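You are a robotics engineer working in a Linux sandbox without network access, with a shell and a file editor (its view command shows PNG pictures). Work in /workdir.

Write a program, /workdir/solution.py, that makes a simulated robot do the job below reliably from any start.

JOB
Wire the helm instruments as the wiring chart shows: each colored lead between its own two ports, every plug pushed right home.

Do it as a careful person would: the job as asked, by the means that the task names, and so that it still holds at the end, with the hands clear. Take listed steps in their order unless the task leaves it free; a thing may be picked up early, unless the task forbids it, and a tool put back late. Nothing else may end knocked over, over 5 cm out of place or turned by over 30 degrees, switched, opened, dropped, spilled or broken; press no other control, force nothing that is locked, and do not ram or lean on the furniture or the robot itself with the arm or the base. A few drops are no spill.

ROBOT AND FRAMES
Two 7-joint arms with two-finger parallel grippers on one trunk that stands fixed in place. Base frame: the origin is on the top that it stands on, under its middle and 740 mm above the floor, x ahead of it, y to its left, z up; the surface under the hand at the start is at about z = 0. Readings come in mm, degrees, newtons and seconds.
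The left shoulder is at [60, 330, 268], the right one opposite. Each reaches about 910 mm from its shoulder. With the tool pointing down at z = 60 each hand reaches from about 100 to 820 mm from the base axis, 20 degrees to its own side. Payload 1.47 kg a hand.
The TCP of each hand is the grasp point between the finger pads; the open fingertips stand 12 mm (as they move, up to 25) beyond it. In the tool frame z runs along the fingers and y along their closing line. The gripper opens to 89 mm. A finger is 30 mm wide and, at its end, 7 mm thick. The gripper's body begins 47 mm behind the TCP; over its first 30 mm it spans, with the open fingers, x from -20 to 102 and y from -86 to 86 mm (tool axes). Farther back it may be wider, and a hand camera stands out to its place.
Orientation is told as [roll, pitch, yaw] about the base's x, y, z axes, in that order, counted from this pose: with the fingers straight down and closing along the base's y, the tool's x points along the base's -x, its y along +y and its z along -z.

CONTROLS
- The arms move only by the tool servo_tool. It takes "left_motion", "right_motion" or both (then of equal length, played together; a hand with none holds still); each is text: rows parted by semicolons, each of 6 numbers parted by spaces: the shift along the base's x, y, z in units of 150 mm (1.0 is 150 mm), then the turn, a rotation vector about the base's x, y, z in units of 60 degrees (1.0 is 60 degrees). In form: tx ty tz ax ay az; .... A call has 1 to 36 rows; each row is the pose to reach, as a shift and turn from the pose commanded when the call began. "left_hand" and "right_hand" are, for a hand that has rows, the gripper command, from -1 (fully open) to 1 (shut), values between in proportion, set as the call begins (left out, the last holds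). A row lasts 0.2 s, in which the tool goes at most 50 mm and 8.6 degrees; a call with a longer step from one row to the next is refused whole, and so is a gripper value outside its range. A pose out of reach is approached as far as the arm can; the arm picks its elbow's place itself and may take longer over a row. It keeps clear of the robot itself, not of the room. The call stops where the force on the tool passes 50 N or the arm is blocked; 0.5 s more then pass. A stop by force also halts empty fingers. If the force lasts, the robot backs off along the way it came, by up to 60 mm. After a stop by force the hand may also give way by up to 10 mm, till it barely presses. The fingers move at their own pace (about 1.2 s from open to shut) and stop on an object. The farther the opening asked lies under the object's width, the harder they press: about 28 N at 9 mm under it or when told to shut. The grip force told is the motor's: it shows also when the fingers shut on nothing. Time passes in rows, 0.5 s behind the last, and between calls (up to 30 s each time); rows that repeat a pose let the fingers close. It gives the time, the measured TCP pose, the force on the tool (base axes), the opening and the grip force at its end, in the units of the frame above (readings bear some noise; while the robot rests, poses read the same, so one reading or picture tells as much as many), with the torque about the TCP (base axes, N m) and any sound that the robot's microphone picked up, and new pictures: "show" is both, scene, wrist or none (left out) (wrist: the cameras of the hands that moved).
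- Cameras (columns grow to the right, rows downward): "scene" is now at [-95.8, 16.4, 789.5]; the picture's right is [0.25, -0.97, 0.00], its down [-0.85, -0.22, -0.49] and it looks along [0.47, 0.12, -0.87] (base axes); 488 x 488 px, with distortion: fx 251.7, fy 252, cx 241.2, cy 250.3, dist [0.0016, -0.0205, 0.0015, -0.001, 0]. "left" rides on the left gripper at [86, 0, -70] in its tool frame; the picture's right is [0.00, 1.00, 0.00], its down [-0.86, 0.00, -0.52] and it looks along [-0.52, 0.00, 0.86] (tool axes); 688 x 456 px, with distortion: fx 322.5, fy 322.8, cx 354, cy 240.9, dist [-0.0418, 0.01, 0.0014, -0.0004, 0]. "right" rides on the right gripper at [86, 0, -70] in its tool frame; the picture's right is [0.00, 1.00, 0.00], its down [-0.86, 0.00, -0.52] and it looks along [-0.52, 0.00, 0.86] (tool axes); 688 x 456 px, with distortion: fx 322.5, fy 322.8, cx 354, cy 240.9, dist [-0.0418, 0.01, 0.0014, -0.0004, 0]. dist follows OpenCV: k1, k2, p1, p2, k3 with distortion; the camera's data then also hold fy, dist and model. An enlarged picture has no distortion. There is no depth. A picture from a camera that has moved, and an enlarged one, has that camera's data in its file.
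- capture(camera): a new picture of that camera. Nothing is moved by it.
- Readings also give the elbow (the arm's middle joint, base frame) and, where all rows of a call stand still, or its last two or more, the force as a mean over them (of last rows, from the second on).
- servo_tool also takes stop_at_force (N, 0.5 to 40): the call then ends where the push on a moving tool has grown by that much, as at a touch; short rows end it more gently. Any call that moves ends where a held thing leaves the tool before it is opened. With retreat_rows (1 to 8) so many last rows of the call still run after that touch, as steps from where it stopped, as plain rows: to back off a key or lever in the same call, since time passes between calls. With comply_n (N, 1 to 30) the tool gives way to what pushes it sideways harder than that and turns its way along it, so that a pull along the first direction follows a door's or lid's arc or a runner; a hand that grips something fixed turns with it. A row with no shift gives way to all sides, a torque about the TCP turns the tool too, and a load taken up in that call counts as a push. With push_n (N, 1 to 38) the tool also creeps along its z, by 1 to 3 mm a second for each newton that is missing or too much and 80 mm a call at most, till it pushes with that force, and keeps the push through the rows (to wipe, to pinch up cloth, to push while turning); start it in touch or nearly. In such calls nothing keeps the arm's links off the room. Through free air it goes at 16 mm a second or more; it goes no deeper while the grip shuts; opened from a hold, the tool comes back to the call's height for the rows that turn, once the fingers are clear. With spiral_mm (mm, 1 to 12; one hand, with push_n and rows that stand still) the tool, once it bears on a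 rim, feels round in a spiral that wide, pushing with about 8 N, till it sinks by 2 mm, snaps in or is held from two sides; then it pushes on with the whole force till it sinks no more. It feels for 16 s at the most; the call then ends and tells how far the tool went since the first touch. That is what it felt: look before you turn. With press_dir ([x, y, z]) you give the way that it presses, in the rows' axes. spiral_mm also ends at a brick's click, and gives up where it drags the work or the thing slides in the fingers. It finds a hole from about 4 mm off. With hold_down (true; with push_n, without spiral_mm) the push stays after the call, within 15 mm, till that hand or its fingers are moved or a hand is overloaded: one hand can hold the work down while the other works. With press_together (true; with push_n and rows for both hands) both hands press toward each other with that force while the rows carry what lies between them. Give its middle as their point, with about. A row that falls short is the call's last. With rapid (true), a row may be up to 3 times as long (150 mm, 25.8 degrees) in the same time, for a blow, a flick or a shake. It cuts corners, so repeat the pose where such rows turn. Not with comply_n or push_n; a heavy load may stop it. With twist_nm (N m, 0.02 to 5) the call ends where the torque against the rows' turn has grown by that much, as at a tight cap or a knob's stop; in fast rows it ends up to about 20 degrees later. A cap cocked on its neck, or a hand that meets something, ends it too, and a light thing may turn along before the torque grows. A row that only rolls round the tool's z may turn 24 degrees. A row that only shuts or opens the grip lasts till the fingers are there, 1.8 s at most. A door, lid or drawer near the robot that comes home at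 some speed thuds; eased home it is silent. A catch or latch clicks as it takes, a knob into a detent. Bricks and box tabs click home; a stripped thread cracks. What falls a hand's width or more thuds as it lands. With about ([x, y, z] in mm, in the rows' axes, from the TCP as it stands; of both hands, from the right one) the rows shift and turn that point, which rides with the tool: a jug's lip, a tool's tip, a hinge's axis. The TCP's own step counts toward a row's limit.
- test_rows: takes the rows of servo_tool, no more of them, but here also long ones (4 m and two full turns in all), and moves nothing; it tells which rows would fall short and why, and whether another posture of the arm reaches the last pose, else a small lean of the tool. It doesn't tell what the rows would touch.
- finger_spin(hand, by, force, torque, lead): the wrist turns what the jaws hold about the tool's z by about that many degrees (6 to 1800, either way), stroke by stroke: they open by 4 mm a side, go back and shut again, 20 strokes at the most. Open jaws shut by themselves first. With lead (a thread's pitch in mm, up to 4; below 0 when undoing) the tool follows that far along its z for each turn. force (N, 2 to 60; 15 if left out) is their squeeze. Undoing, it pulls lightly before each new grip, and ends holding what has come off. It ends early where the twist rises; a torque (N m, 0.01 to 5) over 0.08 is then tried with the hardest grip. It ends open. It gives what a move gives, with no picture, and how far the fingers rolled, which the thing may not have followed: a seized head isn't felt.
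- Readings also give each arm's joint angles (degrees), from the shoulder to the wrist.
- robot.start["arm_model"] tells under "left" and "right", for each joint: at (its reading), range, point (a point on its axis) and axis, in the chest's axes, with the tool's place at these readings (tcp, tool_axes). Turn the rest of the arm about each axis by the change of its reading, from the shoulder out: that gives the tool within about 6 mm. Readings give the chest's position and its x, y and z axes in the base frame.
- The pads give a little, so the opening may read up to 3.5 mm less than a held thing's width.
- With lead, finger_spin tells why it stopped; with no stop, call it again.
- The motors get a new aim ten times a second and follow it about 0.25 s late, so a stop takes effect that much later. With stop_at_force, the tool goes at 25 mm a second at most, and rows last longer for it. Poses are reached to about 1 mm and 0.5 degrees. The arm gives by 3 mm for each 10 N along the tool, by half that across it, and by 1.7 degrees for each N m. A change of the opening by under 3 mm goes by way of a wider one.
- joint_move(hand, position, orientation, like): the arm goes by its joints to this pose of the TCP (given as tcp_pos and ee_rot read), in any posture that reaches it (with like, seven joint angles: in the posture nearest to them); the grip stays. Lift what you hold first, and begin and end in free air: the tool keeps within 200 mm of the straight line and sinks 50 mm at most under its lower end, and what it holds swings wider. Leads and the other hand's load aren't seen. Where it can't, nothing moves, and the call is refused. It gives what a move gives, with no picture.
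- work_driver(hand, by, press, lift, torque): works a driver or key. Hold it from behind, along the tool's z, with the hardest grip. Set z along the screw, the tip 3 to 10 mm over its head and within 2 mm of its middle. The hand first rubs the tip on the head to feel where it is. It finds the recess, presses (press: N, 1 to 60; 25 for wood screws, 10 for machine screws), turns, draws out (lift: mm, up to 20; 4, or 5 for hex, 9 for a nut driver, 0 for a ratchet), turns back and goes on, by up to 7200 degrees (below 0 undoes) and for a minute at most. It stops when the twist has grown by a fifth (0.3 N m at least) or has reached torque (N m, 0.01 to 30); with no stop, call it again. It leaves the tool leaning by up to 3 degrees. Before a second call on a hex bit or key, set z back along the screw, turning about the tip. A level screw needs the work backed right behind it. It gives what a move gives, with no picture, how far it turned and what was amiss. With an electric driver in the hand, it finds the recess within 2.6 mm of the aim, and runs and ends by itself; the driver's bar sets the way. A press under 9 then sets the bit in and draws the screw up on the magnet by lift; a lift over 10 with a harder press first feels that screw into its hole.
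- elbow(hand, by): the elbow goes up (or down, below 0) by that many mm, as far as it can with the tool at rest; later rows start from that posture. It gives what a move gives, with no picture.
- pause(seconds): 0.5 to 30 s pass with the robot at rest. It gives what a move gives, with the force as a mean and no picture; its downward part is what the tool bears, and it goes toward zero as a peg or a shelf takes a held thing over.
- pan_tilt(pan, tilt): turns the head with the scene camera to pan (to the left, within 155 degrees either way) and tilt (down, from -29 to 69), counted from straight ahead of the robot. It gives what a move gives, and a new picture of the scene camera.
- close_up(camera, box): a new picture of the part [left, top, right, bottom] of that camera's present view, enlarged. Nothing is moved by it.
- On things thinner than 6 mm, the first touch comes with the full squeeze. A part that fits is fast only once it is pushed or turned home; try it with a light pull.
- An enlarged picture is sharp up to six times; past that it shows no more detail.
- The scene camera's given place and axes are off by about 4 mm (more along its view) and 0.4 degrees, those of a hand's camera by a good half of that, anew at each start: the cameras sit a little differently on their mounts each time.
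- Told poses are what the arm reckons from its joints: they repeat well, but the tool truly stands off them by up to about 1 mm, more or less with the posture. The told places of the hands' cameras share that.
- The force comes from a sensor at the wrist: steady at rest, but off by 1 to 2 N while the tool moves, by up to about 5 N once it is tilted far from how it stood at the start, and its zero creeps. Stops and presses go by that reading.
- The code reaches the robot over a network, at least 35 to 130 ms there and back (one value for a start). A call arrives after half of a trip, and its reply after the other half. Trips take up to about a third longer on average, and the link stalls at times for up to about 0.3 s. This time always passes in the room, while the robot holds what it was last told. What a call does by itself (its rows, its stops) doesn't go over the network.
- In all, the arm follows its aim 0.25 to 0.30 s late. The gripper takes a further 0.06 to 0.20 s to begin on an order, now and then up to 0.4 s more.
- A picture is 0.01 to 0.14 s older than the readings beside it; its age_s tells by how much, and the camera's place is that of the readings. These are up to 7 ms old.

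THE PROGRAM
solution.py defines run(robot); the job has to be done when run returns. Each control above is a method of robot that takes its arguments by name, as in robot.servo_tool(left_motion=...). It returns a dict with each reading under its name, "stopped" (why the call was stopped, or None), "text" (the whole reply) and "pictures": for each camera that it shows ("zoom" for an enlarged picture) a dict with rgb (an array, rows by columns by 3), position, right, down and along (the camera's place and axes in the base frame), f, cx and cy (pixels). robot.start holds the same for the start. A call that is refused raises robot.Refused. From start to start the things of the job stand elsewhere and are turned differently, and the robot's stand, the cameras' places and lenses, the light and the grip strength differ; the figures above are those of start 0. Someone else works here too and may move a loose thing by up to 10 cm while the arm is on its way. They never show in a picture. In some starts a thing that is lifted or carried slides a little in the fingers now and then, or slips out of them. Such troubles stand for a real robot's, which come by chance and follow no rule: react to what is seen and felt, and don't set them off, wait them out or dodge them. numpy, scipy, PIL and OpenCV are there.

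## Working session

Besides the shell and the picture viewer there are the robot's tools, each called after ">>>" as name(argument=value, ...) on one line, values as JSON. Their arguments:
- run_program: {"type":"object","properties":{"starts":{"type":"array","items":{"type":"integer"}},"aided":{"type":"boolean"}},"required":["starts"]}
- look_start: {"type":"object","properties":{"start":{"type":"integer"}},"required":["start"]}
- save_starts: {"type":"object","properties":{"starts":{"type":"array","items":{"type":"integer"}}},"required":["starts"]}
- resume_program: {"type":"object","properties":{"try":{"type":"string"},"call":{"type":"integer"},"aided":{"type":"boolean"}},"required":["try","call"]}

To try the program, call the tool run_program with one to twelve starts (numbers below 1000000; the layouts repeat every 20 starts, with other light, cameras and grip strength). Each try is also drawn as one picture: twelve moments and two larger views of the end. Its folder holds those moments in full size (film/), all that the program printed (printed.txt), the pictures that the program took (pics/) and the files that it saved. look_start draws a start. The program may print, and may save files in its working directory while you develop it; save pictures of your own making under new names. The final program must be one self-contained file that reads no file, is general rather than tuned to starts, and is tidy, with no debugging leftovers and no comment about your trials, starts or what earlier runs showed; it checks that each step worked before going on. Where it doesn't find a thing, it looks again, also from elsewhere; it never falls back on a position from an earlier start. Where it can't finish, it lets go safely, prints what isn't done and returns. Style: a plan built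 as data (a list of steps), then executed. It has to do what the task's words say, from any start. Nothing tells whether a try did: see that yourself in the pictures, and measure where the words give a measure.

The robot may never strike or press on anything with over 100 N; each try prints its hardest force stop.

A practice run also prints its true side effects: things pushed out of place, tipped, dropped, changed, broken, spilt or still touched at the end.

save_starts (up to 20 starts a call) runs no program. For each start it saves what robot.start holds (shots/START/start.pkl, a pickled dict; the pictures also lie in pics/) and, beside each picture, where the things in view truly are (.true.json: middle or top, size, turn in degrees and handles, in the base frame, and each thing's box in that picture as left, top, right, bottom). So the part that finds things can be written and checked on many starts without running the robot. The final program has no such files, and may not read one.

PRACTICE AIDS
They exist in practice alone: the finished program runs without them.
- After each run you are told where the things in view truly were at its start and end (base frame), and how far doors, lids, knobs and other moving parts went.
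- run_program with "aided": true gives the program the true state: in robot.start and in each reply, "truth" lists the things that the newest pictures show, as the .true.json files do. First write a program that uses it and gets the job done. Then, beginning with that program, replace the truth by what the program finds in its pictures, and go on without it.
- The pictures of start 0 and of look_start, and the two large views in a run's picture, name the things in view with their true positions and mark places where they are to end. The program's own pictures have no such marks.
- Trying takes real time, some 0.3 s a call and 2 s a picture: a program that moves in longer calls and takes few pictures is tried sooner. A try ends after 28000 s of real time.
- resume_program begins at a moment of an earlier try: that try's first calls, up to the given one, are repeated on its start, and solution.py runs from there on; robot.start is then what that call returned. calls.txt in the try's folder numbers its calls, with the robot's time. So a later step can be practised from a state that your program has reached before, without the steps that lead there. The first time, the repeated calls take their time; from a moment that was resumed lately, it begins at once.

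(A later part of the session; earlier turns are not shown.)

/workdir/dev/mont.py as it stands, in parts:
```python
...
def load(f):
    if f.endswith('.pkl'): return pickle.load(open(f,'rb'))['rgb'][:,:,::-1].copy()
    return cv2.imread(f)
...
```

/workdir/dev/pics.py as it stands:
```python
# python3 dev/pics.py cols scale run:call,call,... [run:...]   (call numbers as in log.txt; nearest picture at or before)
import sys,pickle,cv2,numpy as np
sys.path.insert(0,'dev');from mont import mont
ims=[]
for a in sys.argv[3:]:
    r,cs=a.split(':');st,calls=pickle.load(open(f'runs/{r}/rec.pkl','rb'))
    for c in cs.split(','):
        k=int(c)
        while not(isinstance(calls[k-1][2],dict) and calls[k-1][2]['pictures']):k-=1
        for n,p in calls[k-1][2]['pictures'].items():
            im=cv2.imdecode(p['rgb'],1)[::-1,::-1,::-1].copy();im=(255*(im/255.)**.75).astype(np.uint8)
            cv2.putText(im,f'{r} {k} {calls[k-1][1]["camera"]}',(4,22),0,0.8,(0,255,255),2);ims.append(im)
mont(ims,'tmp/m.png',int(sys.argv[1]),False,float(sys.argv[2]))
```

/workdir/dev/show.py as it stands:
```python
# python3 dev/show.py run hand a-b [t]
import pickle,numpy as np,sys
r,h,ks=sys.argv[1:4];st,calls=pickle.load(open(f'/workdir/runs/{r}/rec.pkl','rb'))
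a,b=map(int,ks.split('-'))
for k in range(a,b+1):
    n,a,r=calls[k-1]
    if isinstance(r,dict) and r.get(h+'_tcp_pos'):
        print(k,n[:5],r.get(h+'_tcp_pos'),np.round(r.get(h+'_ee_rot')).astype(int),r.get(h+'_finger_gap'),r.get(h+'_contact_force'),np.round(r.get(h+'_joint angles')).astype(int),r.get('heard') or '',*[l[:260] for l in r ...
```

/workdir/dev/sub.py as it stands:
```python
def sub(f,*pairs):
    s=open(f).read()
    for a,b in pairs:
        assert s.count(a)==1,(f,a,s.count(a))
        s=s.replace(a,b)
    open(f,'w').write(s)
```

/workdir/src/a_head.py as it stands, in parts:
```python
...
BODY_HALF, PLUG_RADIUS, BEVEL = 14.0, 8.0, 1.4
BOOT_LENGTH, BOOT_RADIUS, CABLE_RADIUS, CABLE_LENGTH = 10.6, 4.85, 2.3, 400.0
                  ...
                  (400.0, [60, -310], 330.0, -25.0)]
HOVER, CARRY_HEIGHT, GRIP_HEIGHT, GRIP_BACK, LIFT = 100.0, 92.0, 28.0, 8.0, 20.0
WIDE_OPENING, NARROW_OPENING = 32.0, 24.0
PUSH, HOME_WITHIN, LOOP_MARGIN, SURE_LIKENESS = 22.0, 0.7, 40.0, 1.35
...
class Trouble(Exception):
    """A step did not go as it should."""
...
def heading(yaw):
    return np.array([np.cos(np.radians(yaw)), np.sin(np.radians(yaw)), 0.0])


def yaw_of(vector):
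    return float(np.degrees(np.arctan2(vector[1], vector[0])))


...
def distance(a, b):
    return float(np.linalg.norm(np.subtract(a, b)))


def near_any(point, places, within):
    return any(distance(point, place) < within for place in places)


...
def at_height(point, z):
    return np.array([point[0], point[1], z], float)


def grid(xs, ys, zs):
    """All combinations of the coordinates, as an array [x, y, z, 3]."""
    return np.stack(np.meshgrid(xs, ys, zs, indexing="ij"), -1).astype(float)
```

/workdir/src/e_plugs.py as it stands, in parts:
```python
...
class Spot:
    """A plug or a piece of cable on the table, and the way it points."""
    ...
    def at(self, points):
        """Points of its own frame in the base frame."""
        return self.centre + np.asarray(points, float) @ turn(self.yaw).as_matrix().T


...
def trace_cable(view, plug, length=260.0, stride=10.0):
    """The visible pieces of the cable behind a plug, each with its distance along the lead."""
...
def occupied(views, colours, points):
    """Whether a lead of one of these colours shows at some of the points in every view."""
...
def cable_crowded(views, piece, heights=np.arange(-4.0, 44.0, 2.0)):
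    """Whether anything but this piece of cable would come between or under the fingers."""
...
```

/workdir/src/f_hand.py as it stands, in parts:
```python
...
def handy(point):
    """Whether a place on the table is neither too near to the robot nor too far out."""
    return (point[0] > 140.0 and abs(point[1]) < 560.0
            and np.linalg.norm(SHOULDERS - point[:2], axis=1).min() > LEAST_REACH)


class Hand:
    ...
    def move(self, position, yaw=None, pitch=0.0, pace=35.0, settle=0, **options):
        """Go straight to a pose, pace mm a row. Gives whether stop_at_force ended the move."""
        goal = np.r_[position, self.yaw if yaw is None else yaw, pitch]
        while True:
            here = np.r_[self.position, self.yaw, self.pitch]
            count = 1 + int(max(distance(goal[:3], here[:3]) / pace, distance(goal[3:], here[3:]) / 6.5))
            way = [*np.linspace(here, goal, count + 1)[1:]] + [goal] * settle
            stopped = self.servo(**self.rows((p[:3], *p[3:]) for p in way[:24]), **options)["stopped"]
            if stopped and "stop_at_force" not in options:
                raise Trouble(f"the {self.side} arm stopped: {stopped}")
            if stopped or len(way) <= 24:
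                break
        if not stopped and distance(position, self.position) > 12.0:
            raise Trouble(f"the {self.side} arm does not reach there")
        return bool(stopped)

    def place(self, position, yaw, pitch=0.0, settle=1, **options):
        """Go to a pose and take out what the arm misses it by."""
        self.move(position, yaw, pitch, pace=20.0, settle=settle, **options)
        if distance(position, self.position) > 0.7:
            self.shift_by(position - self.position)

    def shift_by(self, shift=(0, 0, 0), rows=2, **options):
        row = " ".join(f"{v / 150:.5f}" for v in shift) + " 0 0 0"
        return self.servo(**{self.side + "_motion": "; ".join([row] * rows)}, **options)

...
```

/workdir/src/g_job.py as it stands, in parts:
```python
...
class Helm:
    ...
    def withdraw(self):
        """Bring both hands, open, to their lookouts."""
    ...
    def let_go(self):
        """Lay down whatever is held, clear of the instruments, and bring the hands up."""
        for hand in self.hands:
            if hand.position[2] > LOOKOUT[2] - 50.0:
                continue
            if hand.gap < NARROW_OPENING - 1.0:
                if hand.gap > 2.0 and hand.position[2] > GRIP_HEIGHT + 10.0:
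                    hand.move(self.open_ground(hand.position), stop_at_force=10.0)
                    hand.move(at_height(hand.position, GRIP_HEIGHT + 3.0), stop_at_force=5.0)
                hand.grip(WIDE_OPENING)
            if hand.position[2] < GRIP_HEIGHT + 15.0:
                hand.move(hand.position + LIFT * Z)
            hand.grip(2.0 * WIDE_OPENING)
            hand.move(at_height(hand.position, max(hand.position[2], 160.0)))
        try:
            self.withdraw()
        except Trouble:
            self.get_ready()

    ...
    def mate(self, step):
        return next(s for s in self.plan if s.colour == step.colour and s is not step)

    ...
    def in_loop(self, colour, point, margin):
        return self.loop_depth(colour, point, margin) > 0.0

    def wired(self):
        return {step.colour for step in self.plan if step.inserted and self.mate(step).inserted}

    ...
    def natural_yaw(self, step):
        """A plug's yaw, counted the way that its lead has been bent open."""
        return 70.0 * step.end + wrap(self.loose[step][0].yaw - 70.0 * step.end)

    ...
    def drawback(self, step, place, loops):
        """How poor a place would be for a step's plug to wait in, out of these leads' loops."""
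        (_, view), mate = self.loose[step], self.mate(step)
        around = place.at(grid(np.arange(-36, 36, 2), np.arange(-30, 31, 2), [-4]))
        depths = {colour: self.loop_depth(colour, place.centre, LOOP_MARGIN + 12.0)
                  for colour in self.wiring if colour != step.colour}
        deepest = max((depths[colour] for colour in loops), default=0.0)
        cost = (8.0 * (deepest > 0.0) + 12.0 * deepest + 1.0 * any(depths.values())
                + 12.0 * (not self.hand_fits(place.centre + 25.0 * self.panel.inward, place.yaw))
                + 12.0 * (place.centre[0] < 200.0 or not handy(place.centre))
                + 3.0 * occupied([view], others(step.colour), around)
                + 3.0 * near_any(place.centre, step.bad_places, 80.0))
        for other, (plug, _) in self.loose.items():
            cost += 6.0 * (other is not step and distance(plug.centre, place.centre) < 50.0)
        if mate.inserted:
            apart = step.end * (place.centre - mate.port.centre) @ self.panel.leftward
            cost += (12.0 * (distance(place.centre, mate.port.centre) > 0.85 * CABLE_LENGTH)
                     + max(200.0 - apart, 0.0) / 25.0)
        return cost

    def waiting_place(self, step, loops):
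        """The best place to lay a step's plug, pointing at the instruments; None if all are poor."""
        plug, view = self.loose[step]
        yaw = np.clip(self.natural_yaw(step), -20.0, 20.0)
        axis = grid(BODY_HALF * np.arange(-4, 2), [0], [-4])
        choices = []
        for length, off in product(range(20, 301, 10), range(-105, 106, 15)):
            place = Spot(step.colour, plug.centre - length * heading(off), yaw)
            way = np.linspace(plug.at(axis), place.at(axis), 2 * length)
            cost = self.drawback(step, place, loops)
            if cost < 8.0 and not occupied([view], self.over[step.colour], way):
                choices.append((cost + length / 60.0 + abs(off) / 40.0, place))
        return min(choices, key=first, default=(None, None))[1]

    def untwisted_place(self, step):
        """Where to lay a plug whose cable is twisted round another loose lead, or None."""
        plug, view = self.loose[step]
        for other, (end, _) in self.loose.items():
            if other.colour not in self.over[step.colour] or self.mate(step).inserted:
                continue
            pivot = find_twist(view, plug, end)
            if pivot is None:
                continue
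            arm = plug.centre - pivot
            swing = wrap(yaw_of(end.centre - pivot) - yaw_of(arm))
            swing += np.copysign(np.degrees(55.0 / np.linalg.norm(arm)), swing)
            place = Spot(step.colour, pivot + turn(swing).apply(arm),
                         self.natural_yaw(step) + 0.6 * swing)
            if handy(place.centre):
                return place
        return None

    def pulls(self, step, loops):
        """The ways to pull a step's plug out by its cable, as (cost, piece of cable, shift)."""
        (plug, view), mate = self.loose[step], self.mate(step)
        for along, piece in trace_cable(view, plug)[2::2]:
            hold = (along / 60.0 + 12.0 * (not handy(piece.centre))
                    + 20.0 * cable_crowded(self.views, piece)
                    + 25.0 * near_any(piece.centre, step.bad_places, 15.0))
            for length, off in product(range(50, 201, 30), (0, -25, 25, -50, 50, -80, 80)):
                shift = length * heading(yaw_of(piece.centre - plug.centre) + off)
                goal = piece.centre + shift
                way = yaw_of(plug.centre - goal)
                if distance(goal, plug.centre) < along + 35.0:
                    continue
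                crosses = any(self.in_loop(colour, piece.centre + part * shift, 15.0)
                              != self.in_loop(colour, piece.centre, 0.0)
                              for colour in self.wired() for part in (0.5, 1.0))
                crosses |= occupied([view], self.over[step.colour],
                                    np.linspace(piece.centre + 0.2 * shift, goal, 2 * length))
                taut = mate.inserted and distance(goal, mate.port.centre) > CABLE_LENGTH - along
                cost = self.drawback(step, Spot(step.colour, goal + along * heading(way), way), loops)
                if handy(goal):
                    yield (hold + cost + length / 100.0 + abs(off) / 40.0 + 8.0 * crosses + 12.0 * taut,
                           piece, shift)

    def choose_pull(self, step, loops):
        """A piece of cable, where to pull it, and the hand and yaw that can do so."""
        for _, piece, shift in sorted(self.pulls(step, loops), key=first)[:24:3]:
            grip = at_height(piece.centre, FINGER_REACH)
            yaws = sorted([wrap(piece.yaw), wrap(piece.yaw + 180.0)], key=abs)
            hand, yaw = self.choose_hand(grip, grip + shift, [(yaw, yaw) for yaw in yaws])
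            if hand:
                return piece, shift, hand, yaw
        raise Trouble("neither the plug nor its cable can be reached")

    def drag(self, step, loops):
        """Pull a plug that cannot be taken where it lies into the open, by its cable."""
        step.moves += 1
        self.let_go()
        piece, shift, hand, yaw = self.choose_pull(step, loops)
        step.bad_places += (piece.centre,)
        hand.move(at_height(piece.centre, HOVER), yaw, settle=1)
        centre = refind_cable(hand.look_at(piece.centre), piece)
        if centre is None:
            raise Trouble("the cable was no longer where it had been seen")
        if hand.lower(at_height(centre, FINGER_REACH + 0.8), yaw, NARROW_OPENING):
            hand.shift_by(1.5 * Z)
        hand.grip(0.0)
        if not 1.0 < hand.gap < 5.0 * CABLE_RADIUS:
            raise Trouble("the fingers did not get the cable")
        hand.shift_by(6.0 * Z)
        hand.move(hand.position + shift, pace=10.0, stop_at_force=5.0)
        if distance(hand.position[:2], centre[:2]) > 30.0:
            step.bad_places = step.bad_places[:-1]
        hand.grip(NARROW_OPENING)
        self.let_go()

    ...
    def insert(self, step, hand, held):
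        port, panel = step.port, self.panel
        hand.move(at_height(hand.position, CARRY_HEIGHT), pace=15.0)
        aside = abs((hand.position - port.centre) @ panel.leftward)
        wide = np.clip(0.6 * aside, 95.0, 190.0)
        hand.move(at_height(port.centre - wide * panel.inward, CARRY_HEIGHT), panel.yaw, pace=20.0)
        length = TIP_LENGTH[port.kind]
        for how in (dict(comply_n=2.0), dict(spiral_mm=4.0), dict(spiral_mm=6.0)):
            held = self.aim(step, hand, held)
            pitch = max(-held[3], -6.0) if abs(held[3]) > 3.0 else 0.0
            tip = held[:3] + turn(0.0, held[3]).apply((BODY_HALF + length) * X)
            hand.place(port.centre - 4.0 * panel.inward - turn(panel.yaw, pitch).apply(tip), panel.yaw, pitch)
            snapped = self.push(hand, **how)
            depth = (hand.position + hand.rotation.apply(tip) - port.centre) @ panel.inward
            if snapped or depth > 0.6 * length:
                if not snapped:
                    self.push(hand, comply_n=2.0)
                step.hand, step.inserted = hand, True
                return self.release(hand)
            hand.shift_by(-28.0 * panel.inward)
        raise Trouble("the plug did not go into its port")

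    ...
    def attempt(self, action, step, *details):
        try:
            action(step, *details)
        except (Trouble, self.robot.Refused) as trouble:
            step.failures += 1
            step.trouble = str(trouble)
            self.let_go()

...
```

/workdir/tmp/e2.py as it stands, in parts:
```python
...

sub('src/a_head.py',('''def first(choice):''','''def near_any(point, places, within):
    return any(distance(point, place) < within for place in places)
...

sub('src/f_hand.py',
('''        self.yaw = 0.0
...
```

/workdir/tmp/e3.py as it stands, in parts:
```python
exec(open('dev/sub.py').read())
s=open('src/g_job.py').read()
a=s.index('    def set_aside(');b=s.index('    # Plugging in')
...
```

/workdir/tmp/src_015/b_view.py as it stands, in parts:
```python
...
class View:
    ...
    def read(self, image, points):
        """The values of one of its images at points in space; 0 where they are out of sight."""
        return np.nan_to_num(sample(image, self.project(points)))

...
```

View /workdir/tmp/m.png

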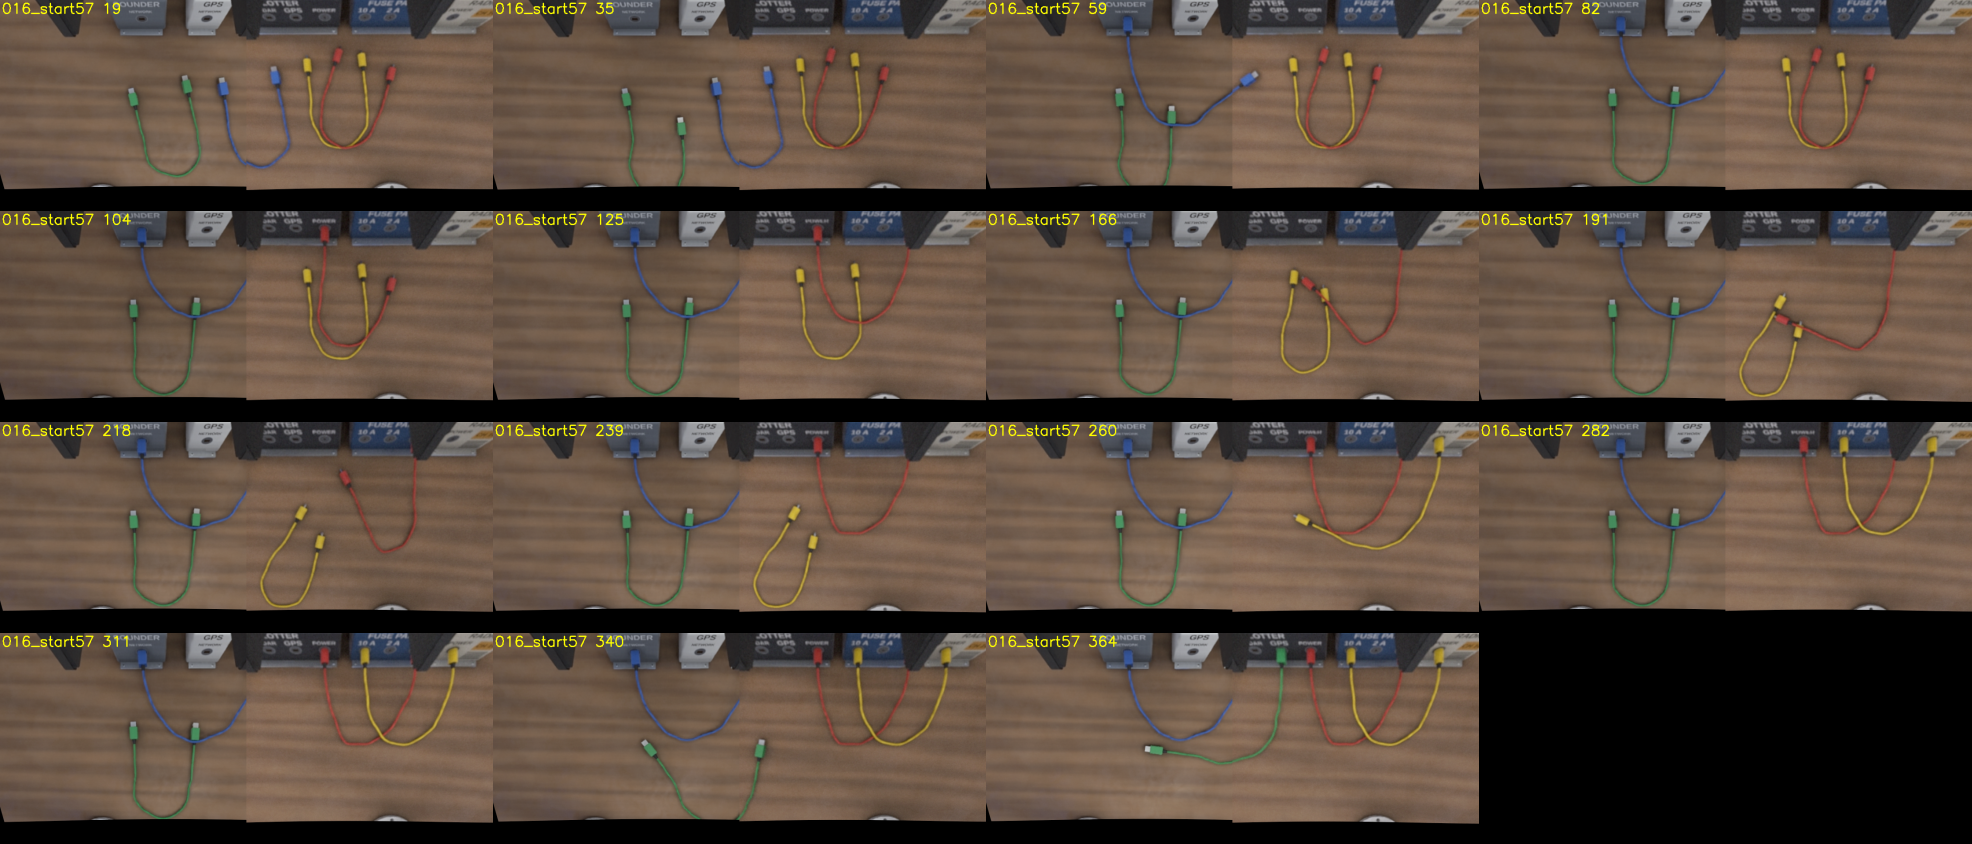

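```bash
cd /workdir && cat > dev/drags.py <<'E'
import pickle,numpy as np,glob,sys
for r in sorted(x for a in sys.argv[1:] for x in glob.glob(f'runs/{a}*')):
    L=open(r+'/log.txt').read().splitlines()
    if not any(' drag ' in l for l in L): continue
    st,calls=pickle.load(open(f'{r}/rec.pkl','rb'));o=[]
    for k,(n,a,rep) in enumerate(calls):
        if n=='servo_tool' and 'stop_at_force' in a and isinstance(rep,dict):
            h='left' if 'left_motion' in a else 'right'
            if 1<rep[h+'_finger_gap']<12:
                want=np.array(a[h+'_motion'].split(';')[-1].split(),float)[:3]*150
                if abs(want[2])>5: continue
                d=np.subtract(rep[h+'_tcp_pos'],calls[k-1][2][h+'_tcp_pos'])
                who=[l for l in L if ' drag ' in l and int(l.split()[0])<=k][-1].split('<')[1].split('>')[0]
                F=np.subtract(rep[h+'_contact_force'],calls[k-1][2][h+'_contact_force'])
                o.append(f"{who[0]}{who[-1]}@{k+1} {np.linalg.norm(d):.0f}/{np.linalg.norm(want):.0f} {np.degrees(np.arctan2(-want[1],-want[0])):.0f}°"+(f' STOP {np.linalg.norm(F):.1f}N g{rep[h+"_finger_gap"]:.0f}' if rep['stopped'] else '')+(' '+rep['heard'] if rep.get('heard') else ''))
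    print(r[5:8],r[14:],' | '.join(o))
E
python3 dev/drags.py 014 015 016
```

```text
014 26 b0@227 50/50 42°
014 28 b2@228 109/110 -87°
014 30 y9@235 80/80 -43° | y9@300 51/50 -42°
014 31 b2@153 79/80 -77° | y6@177 110/110 23°
014 32 b0@174 140/140 81°
014 35 r5@169 80/80 -55° | b2@257 51/50 -136° | g4@303 141/140 -88° | g4@334 50/50 -6°
014 37 g4@146 50/50 -9° | y6@287 139/140 120°
014 38 r8@308 80/80 -11°
015 42 y9@162 50/50 -17° | g4@276 50/50 22° | g1@325 80/80 35°
015 46 b0@164 111/110 43° | g4@178 170/170 27°
015 48 b0@155 80/80 57° | g4@202 111/110 -84° | g4@228 140/140 -161° | b2@441 110/110 -72°
015 51 b2@133 110/110 -80°
015 52 b0@188 110/110 82° | g4@322 200/200 61° | g4@372 81/80 40°
015 54 b2@269 170/170 -90°
015 55 b2@287 200/200 -101°
015 57 g4@151 50/50 -11° | y6@264 14/110 -24° STOP 3.1N g5 | y6@325 200/200 74°
015 58 y9@214 6/140 24° STOP 2.2N g6 | y9@230 5/110 2° STOP 1.7N g7 | y9@245 6/110 2° STOP 2.8N g7 | r8@354 79/80 -22° | r8@368 50/50 -68° | r8@383 169/170 -63° | r8@398 110/110 -117°
016 48 g1@266 111/110 38°
016 52 g1@182 110/110 49°
016 57 y9@133 77/200 -43° STOP 3.1N g4 | y9@184 111/110 -44° | r5@211 111/110 147° | g4@303 25/80 -6° STOP 3.1N g4 | g4@332 170/170 76°
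016 62 g4@254 50/50 22° | g1@306 80/80 37°
016 68 g1@268 110/110 38°
016 70 y9@219 170/170 -58°
016 71 b2@164 110/110 -56°
016 72 g1@231 110/110 50°
016 75 r5@201 80/80 -31° | g4@275 170/170 70°
```

```bash
cd /workdir && python3 dev/show.py 016_start57 right 127-138 | cut -c1-130; python3 dev/show.py 016_start57 left 300-308 | cut -c1-130; ls runs/016_start57/film | head -20; python3 dev/pics.py 3 0.8 016_start57:125,128,147
```

```text
127 servo [350.7, -269.2, 100.5] [0 0 8] 88.7 [-0.1, 0.2, -0.2] [  63  -34  -56  159  -37   49 -148] 
129 servo [350.8, -269.0, 71.1] [0 0 8] 23.9 [-0.2, -0.2, 0.1] [  66  -27  -60  161  -38   41 -148] 
130 servo [351.1, -269.3, 26.0] [0 0 8] 23.9 [-0.4, -0.1, -0.1] [  78  -14  -74  163  -33   25 -153] 
131 servo [351.1, -269.3, 26.0] [0 0 8] 3.7 [-0.4, 0.0, 0.1] [  78  -14  -74  163  -33   25 -153] 
132 servo [350.9, -269.4, 32.4] [0 0 8] 3.7 [-0.3, -0.1, -0.3] [  75  -16  -71  162  -35   27 -152] 
133 servo [296.5, -215.0, 33.0] [ 0 -1  8] 3.7 [2.8, -0.2, 0.2] [  71  -21  -56  169  -39   27 -135]  stopped in row 10 (right han
134 servo [296.6, -215.9, 33.5] [0 0 8] 23.2 [5.1, -0.9, 0.9] [  71  -21  -56  169  -39   28 -136] 
135 servo [295.7, -216.1, 52.4] [0 0 8] 23.2 [4.1, -0.9, -0.2] [  69  -27  -53  168  -39   35 -136] 
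136 servo [297.8, -216.5, 53.1] [0 0 8] 65.7 [4.3, -2.3, 0.0] [  69  -27  -53  168  -39   35 -136] 
137 servo [293.6, -216.7, 158.8] [0 0 8] 63.5 [-0.2, -0.2, 0.0] [  65  -48  -38  161  -30   65 -136] pop
138 servo [330.3, -199.5, 300.3] [ 0 15  0] 88.7 [0.0, 0.2, -0.1] [  74  -33  -41  126  -11   92 -139] 
300 servo [261.5, 121.6, 25.9] [ 0  0 -6] 23.9 [0.7, -0.5, 0.9] [  92   -9  -51  165  -20   22 -126] 
301 servo [261.5, 121.6, 25.9] [ 0  0 -6] 3.7 [0.4, -0.2, 0.7] [  92   -9  -51  165  -20   22 -126] 
302 servo [261.3, 120.4, 32.0] [ 0  0 -6] 3.7 [0.4, -0.3, 0.5] [  91  -11  -50  164  -21   24 -125] 
303 servo [236.9, 122.8, 33.3] [ 0  0 -6] 3.7 [3.5, -0.4, 1.0] [  88  -15  -45  168  -26   25 -118]  stopped in row 4 (left hand):
304 servo [236.1, 123.9, 32.1] [ 0  0 -6] 23.6 [0.3, -0.3, 0.8] [  88  -15  -45  168  -26   25 -118] 
305 servo [236.6, 123.7, 52.1] [ 0  0 -6] 23.6 [0.7, -0.2, 0.9] [  85  -21  -43  168  -28   32 -118] 
306 servo [236.5, 123.8, 52.1] [ 0  0 -6] 63.5 [0.3, -0.3, 0.6] [  85  -21  -43  168  -28   32 -118] 
307 servo [235.6, 124.3, 159.6] [ 0  0 -6] 63.5 [0.2, -0.7, 0.5] [  82  -42  -32  160  -24   60 -117] 
308 servo [330.4, 199.0, 300.5] [ 0 15  0] 88.3 [0.1, -0.1, 0.7] [  82  -37  -45  125  -15   94 -134] 
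00_0s.png
01_23s.png
02_56s.png
03_82s.png
04_108s.png
05_136s.png
06_181s.png
07_229s.png
08_284s.png
09_352s.png
10_465s.png
11_567s.png
```

View /workdir/tmp/m.png

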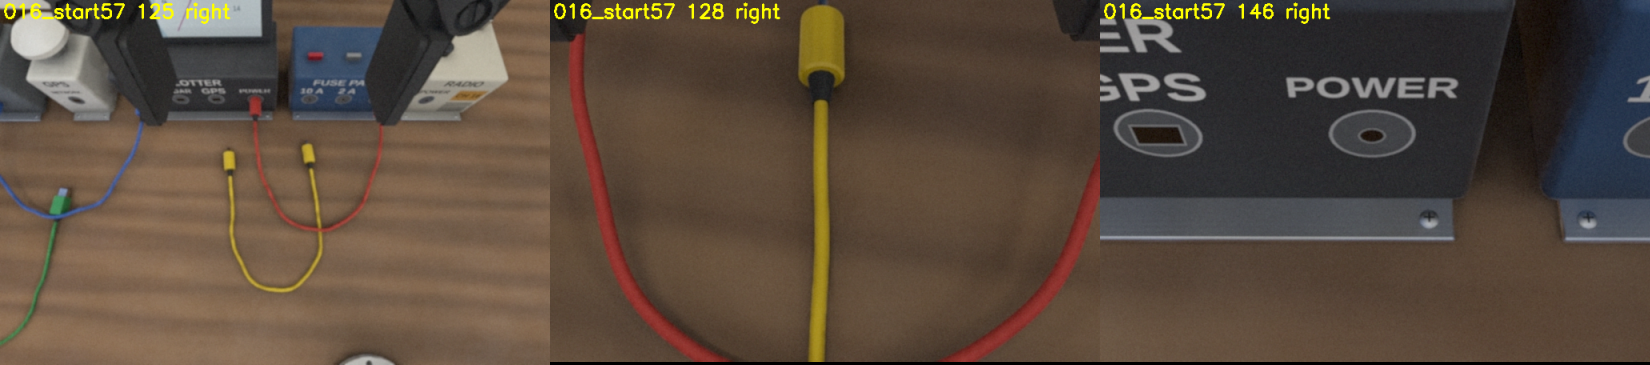

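```bash
cd /workdir && cat > tmp/e4.py <<'E'
exec(open('dev/sub.py').read())
sub('src/a_head.py',('HOVER, CARRY_HEIGHT, GRIP_HEIGHT, GRIP_BACK, LIFT = 100.0, 92.0, 28.0, 8.0, 20.0\n','HOVER, CARRY_HEIGHT, LOOP_HEIGHT = 100.0, 92.0, 170.0\nGRIP_HEIGHT, GRIP_BACK, LIFT = 28.0, 8.0, 20.0\n'))
sub('src/f_hand.py',
('''                break
        if not stopped and distance(position, self.position) > 12.0:
            raise Trouble(f"the {self.side} arm does not reach there")
        return bool(stopped)
''','''                return bool(stopped)
'''),
('''            self.shift_by(position - self.position)
''','''            self.shift_by(position - self.position)
        if distance(position, self.position) > 5.0:
            raise Trouble(f"the {self.side} arm does not reach there")
'''))
s=open('src/g_job.py').read()
a=s.index('    def waiting_place(');b=s.index('    def untwisted_place(')
s=s[:a]+'''    def would_cross(self, step, place):
        """Whether taking a plug to a place would cross its own lead, or one that lies on it."""
        plug, view = self.loose[step]
        for other, (end, _) in self.loose.items():
            before, after = ([plug.centre, place.centre] - end.centre) @ self.panel.leftward
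            if (other.colour in {step.colour, *self.over[step.colour]}
                    and abs(before) > 25.0 and before * after < 0.0):
                return True
        axis = grid([-BODY_HALF, 0.0, BODY_HALF], [0], [-4])
        way = np.linspace(plug.at(axis), place.at(axis), 2 * int(distance(plug.centre, place.centre)))
        return occupied([view], self.over[step.colour], way)

    def waiting_place(self, step, loops):
        """The best place to lay a step's plug, pointing at the instruments; None if all are poor."""
        plug, _ = self.loose[step]
        yaw = np.clip(self.natural_yaw(step), -20.0, 20.0)
        choices = []
        for length, off in product(range(20, 301, 10), range(-105, 106, 15)):
            place = Spot(step.colour, plug.centre - length * heading(off), yaw)
            cost = self.drawback(step, place, loops)
            if cost < 8.0 and not self.would_cross(step, place):
                choices.append((cost + length / 60.0 + abs(off) / 40.0, place))
        return min(choices, key=first, default=(None, None))[1]

'''+s[b:]
a=s.index('    def pulls(');b=s.index('    def choose_pull(')
s=s[:a]+'''    def pull_cost(self, step, loops, along, piece, shift):
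        """How poor it would be to pull a piece of cable, that far along the lead, by a shift."""
        (plug, view), mate = self.loose[step], self.mate(step)
        goal = piece.centre + shift
        way = np.linspace(piece.centre + 0.2 * shift, goal, 2 * int(np.linalg.norm(shift)))
        snags = any(self.in_loop(colour, point, 15.0) != self.in_loop(colour, piece.centre, 0.0)
                    for colour in self.wired() for point in way[::-40])
        taut = mate.inserted and distance(goal, mate.port.centre) > CABLE_LENGTH - along
        yaw = yaw_of(plug.centre - goal)
        return (self.drawback(step, Spot(step.colour, goal + along * heading(yaw), yaw), loops)
                + 8.0 * occupied([view], self.over[step.colour], way) + 30.0 * (snags or taut))

    def pulls(self, step, loops):
        """The better ways to pull a step's plug out by its cable, as (cost, piece, shift)."""
        plug, view = self.loose[step]
        for along, piece in trace_cable(view, plug)[2::2]:
            hold = (along / 60.0 + 6.0 * (not handy(piece.centre))
                    + 20.0 * cable_crowded(self.views, piece)
                    + 25.0 * near_any(piece.centre, step.bad_places, 15.0))
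            choices = []
            for length, off in product(range(50, 201, 30), (0, -25, 25, -50, 50, -80, 80)):
                shift = length * heading(yaw_of(piece.centre - plug.centre) + off)
                goal = piece.centre + shift
                if handy(goal) and distance(goal, plug.centre) > along + 35.0:
                    cost = self.pull_cost(step, loops, along, piece, shift)
                    choices.append((hold + cost + length / 100.0 + abs(off) / 40.0, piece, shift))
            yield from sorted(choices, key=first)[:4:3]

'''+s[b:]
open('src/g_job.py','w').write(s)
sub('src/g_job.py',('key=first)[:24:3]:','key=first)[:10]:'),
('''        hand.move(at_height(hand.position, CARRY_HEIGHT), pace=15.0)
        aside''','''        height = LOOP_HEIGHT if self.mate(step).inserted else CARRY_HEIGHT
        hand.move(at_height(hand.position, height), pace=15.0)
        aside'''),
('wide * panel.inward, CARRY_HEIGHT), panel.yaw','wide * panel.inward, height), panel.yaw'),
('''        for hand in self.hands:
            self.withdraw()
            for step in sorted(self.plan, key=lambda step: step.number):
                if step.inserted and step.hand is hand:
                    self.attempt(self.make_sure, step)
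            hand.heard_pop = False
''','''        for step in self.plan:
            if step.inserted:
                self.withdraw()
                self.attempt(self.make_sure, step)
        for hand in self.hands:
            hand.heard_pop = False
'''),
('''        hand.move(hand.position + shift, pace=10.0, stop_at_force=5.0)
''','''        if hand.move(hand.position + shift, pace=10.0, stop_at_force=4.0):
            hand.shift_by(-8.0 * shift / np.linalg.norm(shift))
'''))
E
python3 tmp/e4.py && dev/build.sh && python3 dev/t_plan.py 3 0.58 016_start57:82,104,125,282 016_start52:162,189
```

```text
1457 solution.py
```

View /workdir/tmp/m.png

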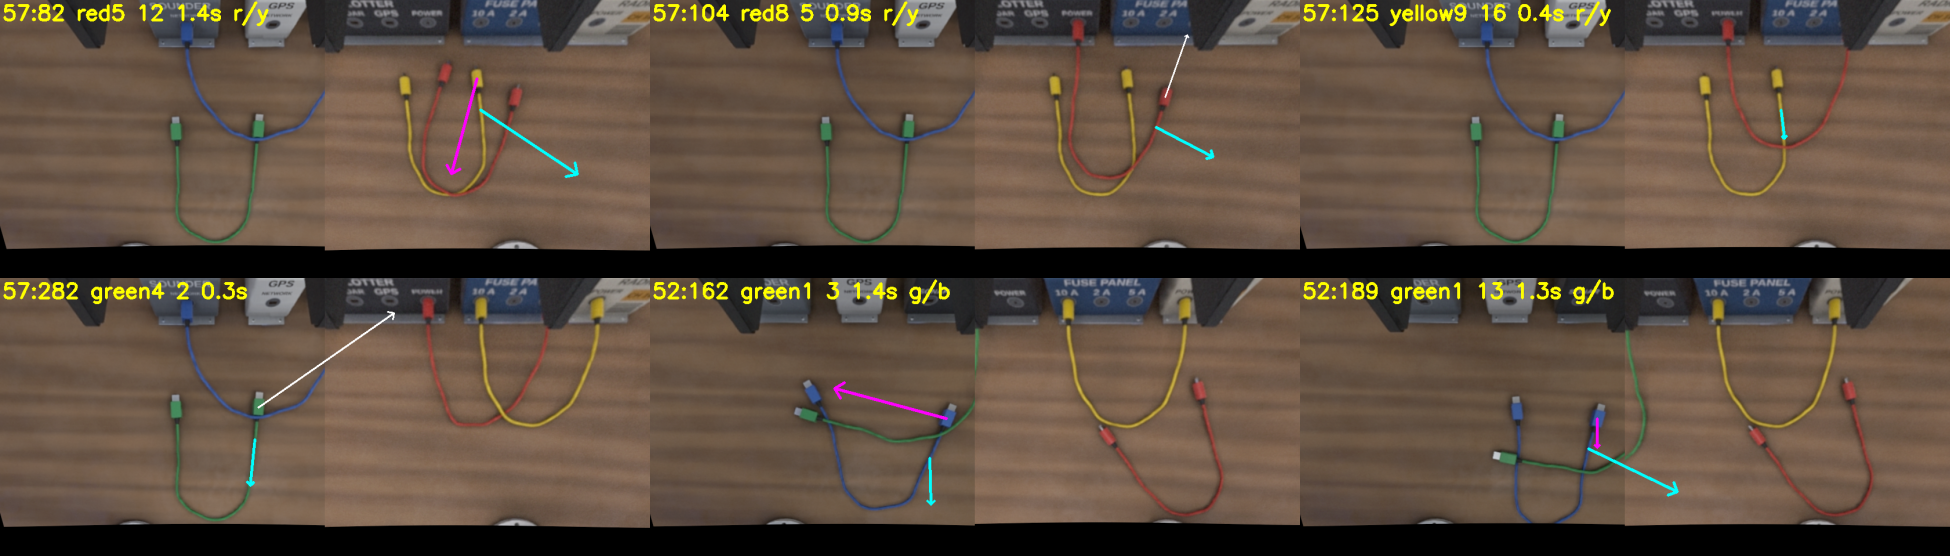

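```bash
cd /workdir && cat > tmp/e5.py <<'E'
exec(open('dev/sub.py').read())
sub('src/g_job.py',
('''                    for colour in self.wired() for point in way[::-40])
''','''                    for colour in self.wired() for point in way[::-40])
        snags |= any(self.in_loop(colour, piece.centre, 0.0)
                     for colour in self.wired() & self.over[step.colour])
'''),
('range(50, 201, 30)','range(50, 291, 30)'),
('''            cost += 6.0 * (other is not step and distance(plug.centre, place.centre) < 50.0)
''','''            apart = distance(plug.centre, place.centre)
            cost += 6.0 * (other is not step and apart < 50.0) + 8.0 * (other is mate and apart < 70.0)
'''))
E
python3 tmp/e5.py && dev/build.sh && python3 dev/t_plan.py 3 0.58 016_start57:125 016_start52:162 015_start58:205
```

```text
1460 solution.py
```

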